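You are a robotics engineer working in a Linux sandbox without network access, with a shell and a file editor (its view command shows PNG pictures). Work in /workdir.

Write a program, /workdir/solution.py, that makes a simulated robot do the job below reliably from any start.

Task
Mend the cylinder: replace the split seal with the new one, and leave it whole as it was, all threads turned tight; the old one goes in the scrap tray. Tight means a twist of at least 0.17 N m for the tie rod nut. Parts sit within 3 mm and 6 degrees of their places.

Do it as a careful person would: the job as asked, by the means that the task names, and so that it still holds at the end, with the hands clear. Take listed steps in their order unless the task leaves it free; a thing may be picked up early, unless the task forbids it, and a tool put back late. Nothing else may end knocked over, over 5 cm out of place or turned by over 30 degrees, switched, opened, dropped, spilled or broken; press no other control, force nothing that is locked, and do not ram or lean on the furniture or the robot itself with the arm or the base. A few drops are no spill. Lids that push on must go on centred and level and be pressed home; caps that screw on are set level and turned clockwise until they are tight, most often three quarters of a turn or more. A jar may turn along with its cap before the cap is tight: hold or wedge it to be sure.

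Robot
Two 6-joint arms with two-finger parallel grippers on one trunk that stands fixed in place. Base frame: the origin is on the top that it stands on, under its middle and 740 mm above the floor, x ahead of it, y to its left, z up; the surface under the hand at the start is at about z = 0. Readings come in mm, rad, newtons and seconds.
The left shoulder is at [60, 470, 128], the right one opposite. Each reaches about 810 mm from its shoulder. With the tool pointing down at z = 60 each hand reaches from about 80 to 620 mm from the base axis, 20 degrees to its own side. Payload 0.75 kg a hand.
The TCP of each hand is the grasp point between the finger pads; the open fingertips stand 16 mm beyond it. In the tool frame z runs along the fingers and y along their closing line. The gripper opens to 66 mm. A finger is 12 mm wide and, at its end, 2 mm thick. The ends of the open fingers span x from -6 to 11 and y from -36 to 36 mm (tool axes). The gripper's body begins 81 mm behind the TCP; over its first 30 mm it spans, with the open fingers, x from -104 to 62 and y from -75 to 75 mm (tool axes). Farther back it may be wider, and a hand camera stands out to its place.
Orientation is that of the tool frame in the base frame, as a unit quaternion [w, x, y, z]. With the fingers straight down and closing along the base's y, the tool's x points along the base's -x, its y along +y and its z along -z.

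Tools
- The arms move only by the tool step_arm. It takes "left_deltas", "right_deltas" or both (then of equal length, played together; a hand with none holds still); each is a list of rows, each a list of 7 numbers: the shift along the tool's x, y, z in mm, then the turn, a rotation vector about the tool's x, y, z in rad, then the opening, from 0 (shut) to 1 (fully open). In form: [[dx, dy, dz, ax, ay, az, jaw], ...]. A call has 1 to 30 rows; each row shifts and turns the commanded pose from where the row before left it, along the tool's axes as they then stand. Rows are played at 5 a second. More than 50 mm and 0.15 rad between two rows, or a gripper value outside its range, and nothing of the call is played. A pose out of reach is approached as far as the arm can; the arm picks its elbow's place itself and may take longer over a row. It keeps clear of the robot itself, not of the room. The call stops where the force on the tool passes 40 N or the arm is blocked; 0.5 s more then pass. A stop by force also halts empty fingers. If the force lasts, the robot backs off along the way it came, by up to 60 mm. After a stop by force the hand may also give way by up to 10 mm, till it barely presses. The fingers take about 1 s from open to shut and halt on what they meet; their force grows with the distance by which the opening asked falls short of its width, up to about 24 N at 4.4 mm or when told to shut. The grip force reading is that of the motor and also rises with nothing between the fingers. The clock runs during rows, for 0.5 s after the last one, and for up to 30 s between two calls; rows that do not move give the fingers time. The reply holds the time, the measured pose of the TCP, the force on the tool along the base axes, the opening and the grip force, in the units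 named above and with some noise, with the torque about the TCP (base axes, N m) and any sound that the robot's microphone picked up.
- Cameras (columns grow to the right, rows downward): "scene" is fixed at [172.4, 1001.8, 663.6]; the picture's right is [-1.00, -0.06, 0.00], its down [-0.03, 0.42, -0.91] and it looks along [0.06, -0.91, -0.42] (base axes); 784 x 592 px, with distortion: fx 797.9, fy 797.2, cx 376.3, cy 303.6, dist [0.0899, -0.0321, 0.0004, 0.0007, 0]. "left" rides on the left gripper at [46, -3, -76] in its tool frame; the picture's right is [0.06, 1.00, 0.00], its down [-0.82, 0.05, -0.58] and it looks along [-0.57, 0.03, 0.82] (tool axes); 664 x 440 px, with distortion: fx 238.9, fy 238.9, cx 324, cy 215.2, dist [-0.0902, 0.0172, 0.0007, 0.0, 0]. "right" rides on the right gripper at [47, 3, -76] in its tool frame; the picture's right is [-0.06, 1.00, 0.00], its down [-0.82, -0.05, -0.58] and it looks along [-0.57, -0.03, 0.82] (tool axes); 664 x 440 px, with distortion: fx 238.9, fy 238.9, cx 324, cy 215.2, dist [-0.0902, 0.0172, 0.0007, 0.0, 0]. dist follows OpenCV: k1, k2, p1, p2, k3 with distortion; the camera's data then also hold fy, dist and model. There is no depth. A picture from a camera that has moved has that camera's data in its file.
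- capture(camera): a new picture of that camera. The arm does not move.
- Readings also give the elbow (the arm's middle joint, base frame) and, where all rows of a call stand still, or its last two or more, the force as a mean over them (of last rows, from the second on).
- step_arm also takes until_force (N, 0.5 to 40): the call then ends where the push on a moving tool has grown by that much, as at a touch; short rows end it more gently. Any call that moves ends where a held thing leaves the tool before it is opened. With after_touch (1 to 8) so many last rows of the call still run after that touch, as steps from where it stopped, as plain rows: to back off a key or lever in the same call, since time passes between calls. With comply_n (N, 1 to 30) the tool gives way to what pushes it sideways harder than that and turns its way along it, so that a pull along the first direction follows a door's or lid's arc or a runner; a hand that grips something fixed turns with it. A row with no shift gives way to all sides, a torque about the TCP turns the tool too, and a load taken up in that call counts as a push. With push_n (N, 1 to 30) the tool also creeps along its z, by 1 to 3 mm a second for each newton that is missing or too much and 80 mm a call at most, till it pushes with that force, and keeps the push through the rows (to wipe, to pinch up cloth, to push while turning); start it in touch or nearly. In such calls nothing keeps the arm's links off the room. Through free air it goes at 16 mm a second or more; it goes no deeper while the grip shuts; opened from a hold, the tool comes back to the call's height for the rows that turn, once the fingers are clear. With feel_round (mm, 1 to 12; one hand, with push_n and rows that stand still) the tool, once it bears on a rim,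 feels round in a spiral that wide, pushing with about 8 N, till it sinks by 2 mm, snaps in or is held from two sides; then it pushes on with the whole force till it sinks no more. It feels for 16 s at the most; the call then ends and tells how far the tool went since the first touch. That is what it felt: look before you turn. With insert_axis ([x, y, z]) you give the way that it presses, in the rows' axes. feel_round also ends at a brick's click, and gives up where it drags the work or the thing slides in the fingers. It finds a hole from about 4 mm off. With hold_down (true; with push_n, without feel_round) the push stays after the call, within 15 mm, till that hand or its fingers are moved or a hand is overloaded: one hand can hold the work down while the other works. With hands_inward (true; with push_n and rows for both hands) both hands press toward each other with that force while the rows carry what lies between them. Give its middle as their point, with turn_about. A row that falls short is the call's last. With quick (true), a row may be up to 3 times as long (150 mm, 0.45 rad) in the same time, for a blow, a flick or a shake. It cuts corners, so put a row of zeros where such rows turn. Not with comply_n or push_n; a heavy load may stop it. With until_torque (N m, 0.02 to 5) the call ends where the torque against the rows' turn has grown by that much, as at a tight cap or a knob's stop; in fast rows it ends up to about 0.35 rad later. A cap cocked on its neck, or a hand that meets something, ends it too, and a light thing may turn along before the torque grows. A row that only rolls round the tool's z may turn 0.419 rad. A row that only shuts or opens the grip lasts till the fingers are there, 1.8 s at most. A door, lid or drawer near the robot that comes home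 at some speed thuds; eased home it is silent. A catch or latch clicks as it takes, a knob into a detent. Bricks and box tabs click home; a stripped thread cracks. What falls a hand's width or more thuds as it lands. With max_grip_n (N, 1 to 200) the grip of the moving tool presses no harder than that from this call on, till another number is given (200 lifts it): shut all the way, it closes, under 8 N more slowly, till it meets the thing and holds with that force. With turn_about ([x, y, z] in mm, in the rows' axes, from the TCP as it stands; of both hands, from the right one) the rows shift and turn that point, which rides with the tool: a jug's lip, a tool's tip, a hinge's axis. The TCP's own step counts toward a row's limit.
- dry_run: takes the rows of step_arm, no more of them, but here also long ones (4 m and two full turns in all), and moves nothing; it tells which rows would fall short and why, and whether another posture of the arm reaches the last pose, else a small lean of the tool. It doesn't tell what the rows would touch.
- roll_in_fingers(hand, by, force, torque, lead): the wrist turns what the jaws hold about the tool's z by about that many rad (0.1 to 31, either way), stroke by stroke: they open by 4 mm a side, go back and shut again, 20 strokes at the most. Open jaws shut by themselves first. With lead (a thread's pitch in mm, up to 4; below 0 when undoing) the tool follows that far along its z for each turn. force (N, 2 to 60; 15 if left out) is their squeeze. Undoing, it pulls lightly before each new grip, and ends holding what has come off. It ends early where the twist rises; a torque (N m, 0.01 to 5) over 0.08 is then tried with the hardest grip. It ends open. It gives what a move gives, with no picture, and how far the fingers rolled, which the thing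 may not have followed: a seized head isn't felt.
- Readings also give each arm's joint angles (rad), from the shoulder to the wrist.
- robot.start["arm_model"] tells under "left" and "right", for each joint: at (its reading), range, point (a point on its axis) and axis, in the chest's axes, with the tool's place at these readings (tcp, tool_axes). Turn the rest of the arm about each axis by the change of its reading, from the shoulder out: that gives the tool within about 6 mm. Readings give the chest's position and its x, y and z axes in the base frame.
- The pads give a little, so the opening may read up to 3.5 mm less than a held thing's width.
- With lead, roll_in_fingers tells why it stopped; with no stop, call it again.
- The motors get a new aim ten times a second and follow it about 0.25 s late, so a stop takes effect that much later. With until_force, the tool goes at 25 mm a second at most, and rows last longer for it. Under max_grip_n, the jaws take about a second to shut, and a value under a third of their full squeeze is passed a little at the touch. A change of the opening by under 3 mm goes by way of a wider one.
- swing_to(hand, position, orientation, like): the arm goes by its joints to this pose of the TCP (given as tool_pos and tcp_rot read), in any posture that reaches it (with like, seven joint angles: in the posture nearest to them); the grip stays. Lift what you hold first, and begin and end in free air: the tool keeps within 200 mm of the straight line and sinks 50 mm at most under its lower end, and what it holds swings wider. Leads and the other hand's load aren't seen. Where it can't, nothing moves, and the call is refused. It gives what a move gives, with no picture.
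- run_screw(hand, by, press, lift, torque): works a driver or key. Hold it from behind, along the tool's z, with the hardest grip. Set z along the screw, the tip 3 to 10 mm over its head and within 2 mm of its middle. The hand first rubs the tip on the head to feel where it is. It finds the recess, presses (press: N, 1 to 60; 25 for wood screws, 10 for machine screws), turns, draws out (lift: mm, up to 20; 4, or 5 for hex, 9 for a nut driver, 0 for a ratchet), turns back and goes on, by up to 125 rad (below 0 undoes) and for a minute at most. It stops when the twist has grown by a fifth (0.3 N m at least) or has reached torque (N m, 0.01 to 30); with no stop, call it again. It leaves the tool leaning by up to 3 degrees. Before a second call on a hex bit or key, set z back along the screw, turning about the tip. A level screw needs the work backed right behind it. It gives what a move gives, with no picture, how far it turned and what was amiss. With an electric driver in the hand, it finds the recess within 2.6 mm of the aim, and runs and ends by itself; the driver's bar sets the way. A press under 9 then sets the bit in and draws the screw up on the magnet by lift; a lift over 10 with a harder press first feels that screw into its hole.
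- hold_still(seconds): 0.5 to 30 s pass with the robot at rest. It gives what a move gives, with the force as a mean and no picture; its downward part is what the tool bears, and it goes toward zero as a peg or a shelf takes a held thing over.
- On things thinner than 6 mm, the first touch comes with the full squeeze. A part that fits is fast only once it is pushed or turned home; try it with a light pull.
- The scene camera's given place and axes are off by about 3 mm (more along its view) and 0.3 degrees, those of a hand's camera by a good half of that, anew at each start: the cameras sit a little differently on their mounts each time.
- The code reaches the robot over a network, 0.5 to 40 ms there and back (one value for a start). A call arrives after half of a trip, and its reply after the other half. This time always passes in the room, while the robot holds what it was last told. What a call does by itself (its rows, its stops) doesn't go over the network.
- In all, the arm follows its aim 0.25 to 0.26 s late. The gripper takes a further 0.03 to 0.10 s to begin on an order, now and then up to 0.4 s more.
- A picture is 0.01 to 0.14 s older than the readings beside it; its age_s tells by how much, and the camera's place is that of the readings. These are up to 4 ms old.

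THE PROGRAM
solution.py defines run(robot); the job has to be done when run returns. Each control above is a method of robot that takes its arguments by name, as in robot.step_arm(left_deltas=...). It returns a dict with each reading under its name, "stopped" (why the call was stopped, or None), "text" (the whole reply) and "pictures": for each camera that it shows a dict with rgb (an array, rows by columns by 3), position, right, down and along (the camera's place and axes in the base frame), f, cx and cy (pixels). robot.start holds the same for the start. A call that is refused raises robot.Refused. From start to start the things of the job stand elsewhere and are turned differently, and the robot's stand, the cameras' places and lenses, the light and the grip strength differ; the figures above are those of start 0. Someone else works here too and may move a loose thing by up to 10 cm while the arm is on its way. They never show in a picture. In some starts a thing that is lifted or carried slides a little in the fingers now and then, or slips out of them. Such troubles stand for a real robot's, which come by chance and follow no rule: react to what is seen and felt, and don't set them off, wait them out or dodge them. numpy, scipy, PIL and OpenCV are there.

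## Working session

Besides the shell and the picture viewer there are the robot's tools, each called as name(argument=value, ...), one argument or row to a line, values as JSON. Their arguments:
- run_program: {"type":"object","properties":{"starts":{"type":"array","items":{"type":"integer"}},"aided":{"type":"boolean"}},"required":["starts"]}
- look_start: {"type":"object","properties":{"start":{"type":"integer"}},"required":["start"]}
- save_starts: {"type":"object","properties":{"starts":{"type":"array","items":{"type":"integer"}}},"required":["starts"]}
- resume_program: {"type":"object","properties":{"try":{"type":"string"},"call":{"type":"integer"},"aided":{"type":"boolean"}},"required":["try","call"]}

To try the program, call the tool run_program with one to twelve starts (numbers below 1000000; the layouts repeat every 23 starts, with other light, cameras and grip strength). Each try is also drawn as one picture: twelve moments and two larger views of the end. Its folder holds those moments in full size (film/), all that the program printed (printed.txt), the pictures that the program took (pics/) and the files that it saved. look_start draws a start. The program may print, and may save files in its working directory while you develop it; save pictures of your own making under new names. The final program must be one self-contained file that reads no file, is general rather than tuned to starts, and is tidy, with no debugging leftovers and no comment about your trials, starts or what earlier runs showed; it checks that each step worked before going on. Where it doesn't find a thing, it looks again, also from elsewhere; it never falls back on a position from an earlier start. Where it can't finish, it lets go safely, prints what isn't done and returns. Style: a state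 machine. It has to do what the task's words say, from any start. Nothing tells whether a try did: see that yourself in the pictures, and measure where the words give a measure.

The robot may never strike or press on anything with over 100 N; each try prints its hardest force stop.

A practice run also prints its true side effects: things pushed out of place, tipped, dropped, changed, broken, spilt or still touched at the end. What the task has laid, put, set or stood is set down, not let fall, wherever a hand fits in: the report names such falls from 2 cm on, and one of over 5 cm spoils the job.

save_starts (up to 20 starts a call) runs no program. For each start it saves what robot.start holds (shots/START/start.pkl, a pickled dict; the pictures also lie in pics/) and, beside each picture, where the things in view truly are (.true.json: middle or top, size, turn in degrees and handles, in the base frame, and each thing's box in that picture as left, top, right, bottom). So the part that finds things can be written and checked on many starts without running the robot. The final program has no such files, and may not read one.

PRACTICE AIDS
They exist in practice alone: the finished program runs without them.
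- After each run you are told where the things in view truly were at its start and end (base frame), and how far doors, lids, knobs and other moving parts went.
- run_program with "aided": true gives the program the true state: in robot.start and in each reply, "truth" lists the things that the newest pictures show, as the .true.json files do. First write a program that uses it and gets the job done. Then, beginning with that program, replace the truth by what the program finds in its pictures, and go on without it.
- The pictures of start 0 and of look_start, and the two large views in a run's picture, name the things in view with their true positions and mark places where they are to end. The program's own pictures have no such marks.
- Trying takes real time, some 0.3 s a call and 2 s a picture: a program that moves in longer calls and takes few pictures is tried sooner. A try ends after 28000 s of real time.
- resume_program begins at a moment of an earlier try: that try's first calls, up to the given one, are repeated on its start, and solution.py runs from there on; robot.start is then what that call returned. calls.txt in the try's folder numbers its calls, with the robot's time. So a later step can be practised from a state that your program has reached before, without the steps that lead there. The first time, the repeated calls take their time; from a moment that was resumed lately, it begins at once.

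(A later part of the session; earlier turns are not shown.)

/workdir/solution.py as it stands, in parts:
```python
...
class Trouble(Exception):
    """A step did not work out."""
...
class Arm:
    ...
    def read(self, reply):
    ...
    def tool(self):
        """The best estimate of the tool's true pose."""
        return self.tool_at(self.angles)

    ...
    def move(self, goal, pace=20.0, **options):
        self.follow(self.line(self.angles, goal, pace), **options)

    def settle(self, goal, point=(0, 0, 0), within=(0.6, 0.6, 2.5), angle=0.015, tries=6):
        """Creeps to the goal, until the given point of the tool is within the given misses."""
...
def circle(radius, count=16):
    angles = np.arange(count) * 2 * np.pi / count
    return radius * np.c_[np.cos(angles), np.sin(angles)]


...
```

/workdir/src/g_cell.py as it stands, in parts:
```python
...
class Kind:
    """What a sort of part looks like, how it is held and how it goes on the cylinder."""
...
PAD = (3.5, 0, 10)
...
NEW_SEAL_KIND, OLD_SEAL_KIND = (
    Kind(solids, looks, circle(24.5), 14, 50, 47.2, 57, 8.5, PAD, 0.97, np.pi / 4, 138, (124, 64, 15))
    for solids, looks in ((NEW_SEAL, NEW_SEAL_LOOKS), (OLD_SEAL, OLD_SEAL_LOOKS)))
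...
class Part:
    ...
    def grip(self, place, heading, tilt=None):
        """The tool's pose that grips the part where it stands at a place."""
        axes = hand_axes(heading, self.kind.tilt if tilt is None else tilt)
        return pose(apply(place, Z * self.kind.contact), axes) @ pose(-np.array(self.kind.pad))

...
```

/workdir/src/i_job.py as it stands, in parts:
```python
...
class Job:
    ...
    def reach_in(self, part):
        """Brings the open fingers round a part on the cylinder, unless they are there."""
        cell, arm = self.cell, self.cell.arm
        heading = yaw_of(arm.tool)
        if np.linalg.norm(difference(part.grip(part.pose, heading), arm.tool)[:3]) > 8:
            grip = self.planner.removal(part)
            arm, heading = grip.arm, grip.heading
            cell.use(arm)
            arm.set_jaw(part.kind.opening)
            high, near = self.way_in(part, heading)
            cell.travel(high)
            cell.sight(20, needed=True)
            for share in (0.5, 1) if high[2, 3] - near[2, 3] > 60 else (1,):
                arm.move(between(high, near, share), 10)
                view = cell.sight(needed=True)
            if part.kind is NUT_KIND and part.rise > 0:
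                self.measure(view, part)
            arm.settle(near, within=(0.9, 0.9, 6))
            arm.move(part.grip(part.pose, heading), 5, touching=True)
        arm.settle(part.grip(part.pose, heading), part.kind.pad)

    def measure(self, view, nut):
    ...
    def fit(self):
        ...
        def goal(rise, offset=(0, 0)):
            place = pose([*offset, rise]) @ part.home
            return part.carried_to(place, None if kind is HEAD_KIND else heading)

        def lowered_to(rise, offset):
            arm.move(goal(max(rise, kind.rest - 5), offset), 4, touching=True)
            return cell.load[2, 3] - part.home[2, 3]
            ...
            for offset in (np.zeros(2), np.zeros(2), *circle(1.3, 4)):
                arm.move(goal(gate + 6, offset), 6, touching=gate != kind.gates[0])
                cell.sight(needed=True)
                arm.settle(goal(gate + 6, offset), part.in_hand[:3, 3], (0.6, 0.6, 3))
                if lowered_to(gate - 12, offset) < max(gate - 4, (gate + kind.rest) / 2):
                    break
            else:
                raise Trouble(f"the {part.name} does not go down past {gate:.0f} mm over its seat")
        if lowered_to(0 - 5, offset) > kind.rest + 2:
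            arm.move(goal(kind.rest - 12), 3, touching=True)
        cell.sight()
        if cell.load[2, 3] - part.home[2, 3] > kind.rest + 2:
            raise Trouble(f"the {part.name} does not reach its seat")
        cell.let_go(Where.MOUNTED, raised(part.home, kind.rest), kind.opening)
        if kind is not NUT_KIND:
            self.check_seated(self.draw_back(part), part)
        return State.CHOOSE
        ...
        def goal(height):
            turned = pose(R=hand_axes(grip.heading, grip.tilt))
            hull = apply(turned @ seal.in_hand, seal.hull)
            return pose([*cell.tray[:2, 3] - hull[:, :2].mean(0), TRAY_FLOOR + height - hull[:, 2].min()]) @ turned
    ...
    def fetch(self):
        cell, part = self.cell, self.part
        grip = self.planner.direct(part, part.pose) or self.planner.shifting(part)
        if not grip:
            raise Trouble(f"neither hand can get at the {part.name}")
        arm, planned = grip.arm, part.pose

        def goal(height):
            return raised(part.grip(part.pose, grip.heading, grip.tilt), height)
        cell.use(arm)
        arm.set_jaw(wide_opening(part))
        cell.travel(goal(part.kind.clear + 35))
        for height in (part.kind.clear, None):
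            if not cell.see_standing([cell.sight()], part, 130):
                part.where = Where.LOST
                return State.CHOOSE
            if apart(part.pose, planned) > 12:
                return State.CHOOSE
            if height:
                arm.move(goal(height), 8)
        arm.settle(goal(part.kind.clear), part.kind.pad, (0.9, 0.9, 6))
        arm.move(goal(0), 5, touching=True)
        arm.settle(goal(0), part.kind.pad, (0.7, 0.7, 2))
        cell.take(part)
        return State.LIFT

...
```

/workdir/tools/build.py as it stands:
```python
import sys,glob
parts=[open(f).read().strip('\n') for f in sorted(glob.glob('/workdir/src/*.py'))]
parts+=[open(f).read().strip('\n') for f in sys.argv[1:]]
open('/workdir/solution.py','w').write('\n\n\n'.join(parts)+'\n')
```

```bash
cd /workdir; cat src/c_models.py; sed -n 1,96p src/e_bench.py | sed -n 1,40p
```

```text
# --------------------------------------------------------------------------------------
# The shapes of the fingers and of the parts
# --------------------------------------------------------------------------------------

# One finger in the tool's frame, y counted outward from the opening: ridge, tip and back edge.
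RIDGE, TIP_OUTER, TIP_NEAR, TIP_FAR, BACK = np.array(
    [[18.8, 22.5, -35], [8.4, 1.25, 15.9], [8.1, 0.1, 15.9], [-1.35, -0.05, 15.4], [-22.85, 5.8, -45]])


class Fingers:
    """Both fingers at a given opening, as a solid that Fit can use."""

    def __init__(self, opening):
        self.sides = [(np.array([1, sign, 1]), sign * opening / 2 * Y) for sign in (-1, 1)]

    def outline(self, eye, spacing):
        lines = ((RIDGE, TIP_OUTER, X + Y + Z), (TIP_NEAR, TIP_FAR, Z - Y), (TIP_FAR, BACK, -X - Y))
        return np.vstack([line_points(a * flip + offset, b * flip + offset, spacing, out * flip, DARK)[1:-1]
                          for flip, offset in self.sides for a, b, out in lines])

    def crossing(self, eye, ways):
        return np.zeros(len(ways)), np.zeros(len(ways))

    def hide(self, view, tool):
        """Marks the part of the view that the fingers cover."""
        shoulder = 0.75 * RIDGE + 0.25 * TIP_OUTER
        corners = np.array([shoulder + 90 * Y, shoulder, TIP_OUTER, TIP_NEAR, TIP_FAR, BACK,
                            BACK + [-7, 2, -20], BACK + [-7, 130, -20]])
        border = np.linspace(corners, np.roll(corners, -1, 0), 8, endpoint=False, axis=1).reshape(-1, 3)
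        view.hidden[:] = 0
        for flip, offset in self.sides:
            polygon = view.project(apply(tool, border * flip + offset))
            cv2.fillPoly(view.hidden, [np.round(polygon).astype(np.int32)], 1)
        view.hidden = cv2.dilate(view.hidden, np.ones((5, 5), np.uint8))


def box(half_x, half_y, chamfer=0.0, at=(0, 0)):
    """Corners of a rectangle, anticlockwise, perhaps with its corners cut off."""
    a, b, c = half_x, half_y, chamfer
    half = [(a, c - b), (a, b - c), (a - c, b), (c - a, b)] if chamfer else [(a, -b), (a, b)]
    return np.array(half + [(-x, -y) for x, y in half]) + at


TIE_RODS = np.array([(28, 28), (-28, 28), (-28, -28), (28, -28)], float)

# The fixed base, in its own frame: z = 0 is the bench, the axis of the cylinder is x = y = 0.
BASE = ([Prism(box(59.5, 79.4), 0, 10.2, BLUE), Prism(box(38.2, 38.2, 5.4), 10, 34, ANY, "tsc")]
        + [Round(5, 10, 12.5, YELLOW, at=(48 * i, 68 * j)) for i in (-1, 1) for j in (-1, 1)]
        + [Prism(box(24.1, 7.7, at=(0, 45.7 * j)), 10, 27.5, DARK) for j in (-1, 1)]
        + [Round(3.75, 34, 141.5, ANY, "s", at=corner) for corner in TIE_RODS])

# The loose parts, each with z = 0 at its foot.
ROD_SEAT = 22.0
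ROD = [Round(24.35, 12, 28, ANY, "s"), Round(10.5, 28, 43, ANY, ""), Round(8, 43, 136.8, ANY, "st"),
       Round(4.7, 136.8, 151, ANY, "s")]
NEW_SEAL, OLD_SEAL = ([Round(24.05, 0.5, 12.6, kind, bore=13), Round(22.8, 12.6, 14, kind, "th", bore=13)]
                      for kind in (BLUE, YELLOW))
BARREL = [Round(28.2, 0, 79.3, ANY, "tbsch", bore=24.9)]
HEAD = ([Prism(box(38, 38, 5), 4.6, 22.5, ANY, "tbsc"), Round(14.55, 22.5, 39.5, YELLOW, "tbsh", bore=9.2)]
        + [Round(4.8, 22, 22.5, ANY, "h", at=corner, bore=4.75) for corner in TIE_RODS])
NUT = [Round(11, 5, 22, DARK), Round(8, 0, 5, DARK, "bs")]
# --------------------------------------------------------------------------------------
# The room on the bench
# --------------------------------------------------------------------------------------


def hand_points(opening):
    """Points on the hand's surface, in the tool's frame."""
    points = []
    for back in np.arange(0, 97, 12.0):
        for x in (max(-2 - 0.36 * back, -24), min(9 + 0.2 * back, 24)):
            for y in (opening / 2, opening / 2 + min(1.5 + 0.42 * back, 30)):
                points += [(x, y, 16 - back), (x, -y, 16 - back)]
    for (x0, x1), half, (z0, z1) in (((-104, 62), 75, (-111, -81)), ((-104, 50), 50, (-260, -111))):
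        axes = [np.linspace(a, b, int((b - a) / 17) + 2) for a, b in ((x0, x1), (-half, half), (z0, z1))]
        grid = np.stack(np.meshgrid(*axes), -1).reshape(-1, 3)
        points += list(grid[((grid == grid.min(0)) | (grid == grid.max(0))).any(1)])
    return np.array(points)


def circle(radius, count=16):
    angles = np.arange(count) * 2 * np.pi / count
    return radius * np.c_[np.cos(angles), np.sin(angles)]


def column(corners, top):
    """Points round an upright body over these corners."""
    return np.vstack([np.c_[corners, np.full(len(corners), z)] for z in (0, top / 2, top)])


class Room:
    """How high things stand on the bench, cell by cell, and how far points keep from them."""

    CELL, STEP, HEADROOM, UNSEEN = 4.0, 5.0, 6.0, 268.0
    CORNER, SHAPE, LEVELS = np.array([-160.0, -720.0]), (220, 360), 90

    def __init__(self, heights=None):
        self.heights = np.zeros(self.SHAPE, np.float32) if heights is None else heights.copy()
        self.field = None

    def cells(self, points):
```

```bash
cd /workdir; awk '/== FETCH nut 1/{f=1} f' runs/019_start24/log.txt | cut -c1-200 | sed -n 1,42p; for s in 0 24; do awk '/== TIGHTEN/{printf "\n"} /== TIGHTEN/{f=1} f&&/roll/{printf "%s/%s ", $4,$6}' runs/019_start$s/log.txt; done; echo; ls runs/019_start24 | grep -v -E "state|view"; cat runs/019_start24/printed.txt
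```

```text
== FETCH nut 1 call 452 t 780.1 cpu 108
  travel r 453 454 [ 237.2 -253.9   81.8] heading -8 q [0.88, -0.12, 2.21, -0.0, 1.05, 1.08] miss [3.1 0.8 1.9]
  sight 455 r 0.79/225 fix [-0.1  0.2 -0.2 -0.   0.   0.1] at [ 240.2 -252.9   83.4]
  standing nut 1 True 0.96/48 [ 237.1 -253.9    0.5  122.7    0. ] [([237.0, -254.0], [0.0, 22.0], 137.0, 0)] None
  sight 457 r 0.69/129 fix [ 0.1 -0.1  0.  -0.   0.  -0. ] at [ 236.7 -252.6   47.3]
  standing nut 1 True 0.90/61 [ 236.9 -254.1    0.6  122.7    0. ] [([237.0, -254.0], [0.0, 22.0], 137.0, 0)] None
  settle True 1 [ 0.2  0.3 -0.6  0.  -0.1 -0. ]
  move 459 z 27.6 miss [-0.   1.8  0.9  0.3  0.1 -0.1] F [1.3 2.7 4.8]
  settle True 3 [-0.7 -0.5 -1.7  0.1  0.   0.2]
  take 464 21.1 33.4 [-0.4  0.   8.4]
== LIFT nut 1 call 464 t 795.8 cpu 109
  sight 466 r 1.00/36 0.74/172 fix [ 0.   0.1  0.  -0.  -0.   0.1] at [ 235.9 -252.9   66.5] load [ 236.4 -252.9   40.8  122.8    0.2] slid [-0.1 -0.   0.3  0.  -0.1 -0. ] [([237.0, -253.0], [41.0, 63
== FIT nut 1 call 466 t 797.5 cpu 109
  travel r 466 467 [270.8 -72.4 195.7] heading 61 q [1.09, 0.32, 1.24, -0.01, 1.59, 0.09] miss [-2.2  0.7  5.6]
  sight 468 r 1.00/36 0.78/205 fix [-0.2  0.1 -0.1  0.1 -0.  -0.1] at [268.4 -71.6 201.2] load [ 268.9  -70.7  175.2 -168.3    1.1] slid [-0.1 -0.   0.3 -0.  -0.1 -0. ] [([269.0, -71.0], [175.0, 198.0
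  sight 470 r 0.92/36 0.73/187 fix [-0.1 -0.2  0.1  0.  -0.  -0. ] at [271.1 -72.8 174.2] load [ 271.4  -72.5  148.3 -168.4    0.2] slid [ 0.1  0.  -0.1 -0.   0.   0. ] [([272.0, -72.0], [149.0, 171.0
  settle True 0 [ 0.4 -0.5 -0.7 -0.1 -0.1 -0.1]
  move 471 z 159.9 miss [-0.5 -0.4  5.2  0.3 -0.2 -0. ] F [ 1.6  4.8 18.6]
  move 472 z 159.9 miss [-0.4 -0.2  4.7  0.5 -0.1  0. ] F [-0.7  1.6 20.4]
  sight 473 r 1.00/36 0.67/178 fix [ 0.2  0.2 -0.   0.   0.   0. ] at [270.6 -72.4 164.6] load [ 270.6  -72.3  139.2 -168.2    0.3] slid [ 0.6 -0.  -0.5  0.1  0.2  0. ] [([271.0, -72.0], [139.0, 161.0
== SCREW nut 1 call 475 t 811.3 cpu 110
  settle True 1 [ 0.2 -0.4 -0.4  0.4 -0.1  0. ]
  roll 480 5.70 5.69 M -0.01 w 21.6 g 33.5 [274.7 -77.2 166.3]
  roll 485 5.70 5.68 M -0.01 w 21.6 g 32.9 [274.8 -76.2 162.8]
  roll 490 5.70 5.68 M 0.01 w 21.4 g 32.9 [274.8 -75.9 161.6]
  roll 495 5.70 5.68 M -0.01 w 21.1 g 33.2 [275.  -76.3 160.4]
  roll 500 5.70 5.68 M 0.02 w 20.9 g 33.2 [274.8 -76.3 158.8]
  roll 505 5.70 5.68 M 0.06 w 20.9 g 33.4 [274.9 -76.5 157.6]
   ! 510 ['stopped in row 14 (right hand): the torque grew by the amount asked; the commanded pose is now the measured one']
  roll 510 5.70 4.65 M -0.05 w 21.1 g 32.9 [271.7 -73.8 157.3]
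  move 512 z 178.1 miss [ 3.4 -2.9 -3.1 -0.9 -0.2  1.4] F [-1.6 -1.3 -6.9]
  sight 513 r 0.81/364 fix [-0.2 -0.1  0.8 -0.1 -0.   0.1] at [274.2 -74.9 175.8]
  mounted nut 1 0.90/62 [-0.4 -0.   0.4 -0.1  0.3 -0. ] [([271.0, -72.0], [132.0, 154.0], 163.0, 0)] [([243.0, -100.0], [22.0, 174.0], -90.0, 0)]
== FETCH nut 2 call 514 t 878.8 cpu 111
  travel r 515 516 [ 310.  -237.6   81.8] heading 30 q [0.75, 0.07, 2.0, 0.0, 1.09, 0.3] miss [-0.2  0.3  0.1]
  sight 517 r 0.83/227 fix [ 0.2 -0.1 -0.2 -0.1  0.2  0. ] at [ 310.1 -237.3   81.7]
  standing nut 2 True 0.92/49 [ 309.6 -237.2    0.5  168.7    0. ] [([310.0, -236.0], [0.0, 22.0], -174.0, 0)] None
  sight 519 r 0.75/107 fix [ 0.4 -0.1  0.1 -0.  -0.  -0. ] at [ 309.2 -236.6   45.8]
  standing nut 2 True 0.89/61 [ 309.9 -237.3    0.6  168.7    0. ] [([310.0, -236.0], [0.0, 22.0], -174.0, 0)] None
  settle True 0 [-0.7  0.6 -0.8  0.1  0.1  0.1]
  move 520 z 27.6 miss [ 1.2 -0.2  0.4  0.1  0.  -0.1] F [1.6 2.2 5.1]
  settle True 1 [ 0.3 -0.7 -1.3  0.   0.1 -0.2]

0.09/-0.01 0.09/0.13 0.09/0.30 0.10/0.30 0.10/0.30 0.10/0.18 0.10/0.24 0.11/0.02 0.10/0.10 0.09/0.25 
0.09/0.06 0.10/0.06 0.10/0.05 0.10/0.11 0.11/0.10 0.09/0.12 0.10/0.07 0.10/0.10 0.10/0.02 0.10/0.11 0.10/0.15 0.10/0.10 0.10/0.11 0.10/0.19 0.10/0.19 0.10/0.21 0.09/0.24 0.10/0.28 0.09/0.20 
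0.09/0.05 0.09/0.11 0.10/0.08 0.09/0.11 0.10/0.13 0.11/0.08 0.10/0.00 0.10/0.14 0.10/0.16 0.09/0.27 0.10/0.30 0.10/0.30 0.11/0.24 0.10/0.20 0.10/0.16 0.11/0.01 0.09/0.09 0.09/0.16 
0.10/0.04 0.10/0.07 0.10/0.02 0.10/0.06 0.10/0.07 0.10/0.11 0.11/0.09 0.10/0.04 0.09/0.11 0.10/0.18 0.10/0.20 0.09/0.23 0.09/0.28 0.11/0.27 0.10/0.25 
0.07/0.35 0.11/0.28 
0.08/0.20 0.09/0.30 0.10/0.22 0.11/0.14 0.11/-0.02 0.09/0.21 0.09/0.31 0.10/0.34 
0.08/0.20 0.10/0.23 0.10/0.36 0.10/0.38 
0.09/0.05 0.08/0.26 0.10/0.33 0.10/0.35 
calls.txt
film
film.png
log.txt
pics
printed.txt
replies.txt
solution.py
The cylinder has its new seal and is whole and tight; the split seal is in the scrap tray.
```

```bash
cd /workdir; for s in 0 24; do awk '/^== /{st=$2; if(st=="SCREW"||st=="UNSCREW") printf "\n%s %s: ", $2,$4} (st=="SCREW"||st=="UNSCREW")&&/roll/{s=$0; sub(/.*\[/,"",s); sub(/\]/,"",s); split(s,a," "); printf "(%.0f %.0f %.0f w%s) ", a[1],a[2],a[3],$8}' runs/019_start$s/log.txt; done; echo; sed -n 472,486p runs/019_start24/replies.txt | cut -c1-170
```

```text
UNSCREW 1: (270 29 159 w21.4) (271 28 160 w21.1) (270 28 162 w21.3) (271 28 164 w20.8) (270 29 166 w21.3) (271 29 169 w21.3) (271 29 170 w21.1) 
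UNSCREW 2: (215 -28 163 w21.4) (215 -27 164 w21.1) (215 -27 165 w21.0) (215 -27 166 w20.8) (215 -27 168 w21.0) (215 -28 169 w20.9) (215 -27 170 w21.3) 
UNSCREW 3: (214 29 162 w21.1) (214 28 162 w20.8) (214 28 163 w20.9) (214 28 164 w21.3) (214 28 166 w21.1) (214 28 168 w21.1) (214 28 169 w21.1) 
UNSCREW 4: (271 -28 161 w21.9) (272 -27 160 w21.3) (271 -28 162 w21.4) (271 -28 164 w20.9) (271 -27 165 w21.1) (271 -28 167 w21.5) (271 -28 168 w21.4) 
SCREW 1: (272 26 168 w20.9) (272 27 162 w21.2) (271 27 162 w21.2) (271 27 159 w21.2) (271 27 160 w21.0) (271 27 159 w21.3) (273 26 158 w21.2) 
SCREW 2: (215 -27 168 w21.1) (215 -26 162 w21.1) (215 -27 162 w20.8) (215 -27 161 w21.2) (215 -27 159 w21.2) (215 -27 160 w21.0) (215 -30 160 w21.6) 
SCREW 3: (214 28 168 w21.4) (214 28 164 w21.2) (215 28 162 w21.3) (214 28 161 w21.1) (214 28 159 w21.4) (214 28 159 w21.3) (218 34 157 w20.8) 
SCREW 4: (271 -27 167 w22.0) (271 -27 162 w21.4) (271 -28 162 w21.0) (271 -27 161 w21.2) (271 -27 161 w21.3) (271 -27 160 w20.8) (265 -28 161 w20.8) 
UNSCREW 1: (275 -76 161 w20.9) (275 -77 161 w21.2) (275 -76 162 w21.2) (275 -76 163 w21.3) (275 -76 164 w20.7) (275 -76 166 w21.2) (275 -76 167 w21.0) 
UNSCREW 2: (219 -132 159 w21.2) (219 -132 158 w21.1) (219 -132 160 w21.5) (219 -132 162 w21.3) (218 -132 164 w21.0) (218 -132 165 w20.7) (218 -132 166 w20.7) 
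UNSCREW 3: (218 -76 158 w21.2) (218 -76 160 w21.0) (218 -76 161 w21.1) (218 -76 163 w20.8) (219 -76 164 w20.6) (219 -76 165 w21.1) (218 -76 167 w21.1) 
UNSCREW 4: (274 -133 160 w21.5) (275 -132 161 w21.1) (275 -132 161 w21.0) (275 -133 163 w21.3) (275 -133 164 w21.1) (275 -132 165 w20.9) (275 -133 166 w21.2) 
SCREW 1: (275 -77 166 w21.6) (275 -76 163 w21.6) (275 -76 162 w21.4) (275 -76 160 w21.1) (275 -76 159 w20.9) (275 -76 158 w20.9) (272 -74 157 w21.1) 
SCREW 2: (219 -132 168 w21.8) (219 -131 164 w21.8) (219 -131 163 w21.0) (219 -132 162 w21.0) (219 -132 161 w20.9) (219 -132 161 w21.1) (218 -133 160 w21.2) 
SCREW 3: (219 -76 167 w21.7) (219 -76 164 w21.9) (219 -76 163 w21.1) (219 -76 162 w21.6) (219 -76 161 w20.8) (219 -75 159 w21.1) (214 -76 159 w21.1) 
SCREW 4: (275 -130 166 w21.2) (275 -131 163 w21.1) (275 -131 162 w20.9) (275 -132 161 w21.0) (275 -132 160 w20.9) (275 -131 160 w21.0) (273 -132 159 w21.1) 
472 809.1 step_arm {'right_deltas': 3} right [271.1, -72.4, 163.0] [-0.7, 1.6, 20.4] [-0.39, 0.08, -0.03] 21.1 33.6
473 809.1 capture {'camera': 'right'} right
474 810.1 step_arm {'right_deltas': 1} right [271.1, -72.4, 162.9] [-5.3, -8.0, -10.5] [0.43, -0.15, 0.01] 21.1 32.7
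475 811.3 step_arm {'right_deltas': 1} right [271.1, -73.1, 163.3] [-3.6, -3.4, -3.0] [0.23, -0.1, 0.0] 29.3 0.0
476 812.4 step_arm {'right_deltas': 3} right [271.7, -72.5, 164.0] [-6.0, -8.0, -4.9] [-0.24, 0.07, -0.02] 29.3 0.0
477 813.2 step_arm {'right_deltas': 1} right [272.3, -73.8, 165.7] [-5.5, -13.6, -5.7] [0.23, -0.04, 0.01] 29.3 0.2
478 815.4 step_arm {'right_deltas': 8} right [272.4, -73.5, 166.0] [-1.0, -1.2, 0.5] [0.03, 0.01, -0.02] 29.3 0.0
479 816.3 step_arm {'right_deltas': 1} right [271.2, -72.9, 165.5] [-3.1, -2.3, -0.1] [0.07, -0.01, -0.01] 21.7 32.8
480 819.6 step_arm {'right_deltas': 14, 'until_torque': 0.17} right [271.1, -73.0, 164.8] [-2.8, -5.9, -1.1] [0.23, -0.06, -0.01] 21.6 33.5
481 820.5 step_arm {'right_deltas': 1} right [271.5, -72.5, 164.7] [0.3, 1.6, 1.4] [-0.18, 0.19, -0.03] 28.6 0.0
482 821.2 step_arm {'right_deltas': 1} right [272.2, -71.2, 163.0] [4.5, 8.8, 4.9] [-0.28, 0.0, -0.01] 28.6 0.0
483 824.5 step_arm {'right_deltas': 14} right [271.6, -72.3, 162.2] [-1.3, -0.8, -1.5] [0.12, -0.07, -0.03] 28.6 0.1
484 825.4 step_arm {'right_deltas': 1} right [271.3, -72.1, 162.2] [1.1, 2.5, 0.1] [-0.11, 0.19, -0.03] 21.6 33.1
485 828.8 step_arm {'right_deltas': 14, 'until_torque': 0.17} right [271.1, -72.1, 161.3] [-1.0, -0.7, 0.0] [-0.09, 0.19, -0.01] 21.6 32.9
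486 829.7 step_arm {'right_deltas': 1} right [271.5, -72.2, 161.4] [0.0, -1.6, -2.0] [0.12, 0.03, -0.01] 28.7 0.1
```

```bash
cd /workdir; python3 - <<'E'
import re
p='src/g_cell.py'; s=open(p).read()
s=s.replace("Kind(solids, looks, circle(24.5), 14, 50, 47.2, 57, 8.5, PAD, 0.97,","Kind(solids, looks, circle(24.5), 14, 50, 47.2, 54, 8.5, (3, 0, 11), 0.97,")
open(p,'w').write(s)
p='src/i_job.py'; s=open(p).read()
s=s.replace("""            arm.settle(near, within=(0.9, 0.9, 6))
            arm.move(part.grip(part.pose, heading), 5, touching=True)
        arm.settle(part.grip(part.pose, heading), part.kind.pad)
""","""            arm.settle(near, part.kind.pad, (0.9, 0.9, 6))
            self.descend(part.grip(part.pose, heading), part)
        arm.settle(part.grip(part.pose, heading), part.kind.pad)

    def descend(self, grip, part):
        \"\"\"Lowers the open fingers round a part, and makes sure that they have not landed on something.\"\"\"
        arm = self.cell.arm
        arm.move(grip, 5, touching=True)
        if arm.tool[2, 3] > grip[2, 3] + 10:
            raise Trouble(f"the fingers do not go down round the {part.name}")
""")
s=s.replace("""        arm.move(goal(0), 5, touching=True)
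        arm.settle(goal(0), part.kind.pad, (0.7, 0.7, 2))""","""        self.descend(goal(0), part)
        arm.settle(goal(0), part.kind.pad, (0.7, 0.7, 2))""")
s=s.replace("lowered_to(0 - 5, offset)","lowered_to(-5, offset)")
open(p,'w').write(s)
E
python3 tools/build.py dev/hook.py; python3 -c "import ast;ast.parse(open('solution.py').read())"; df -h . | tail -1; du -sh runs
```

```text
/dev/vda        252G  2.3G   79G   3% /
810M	runs
```

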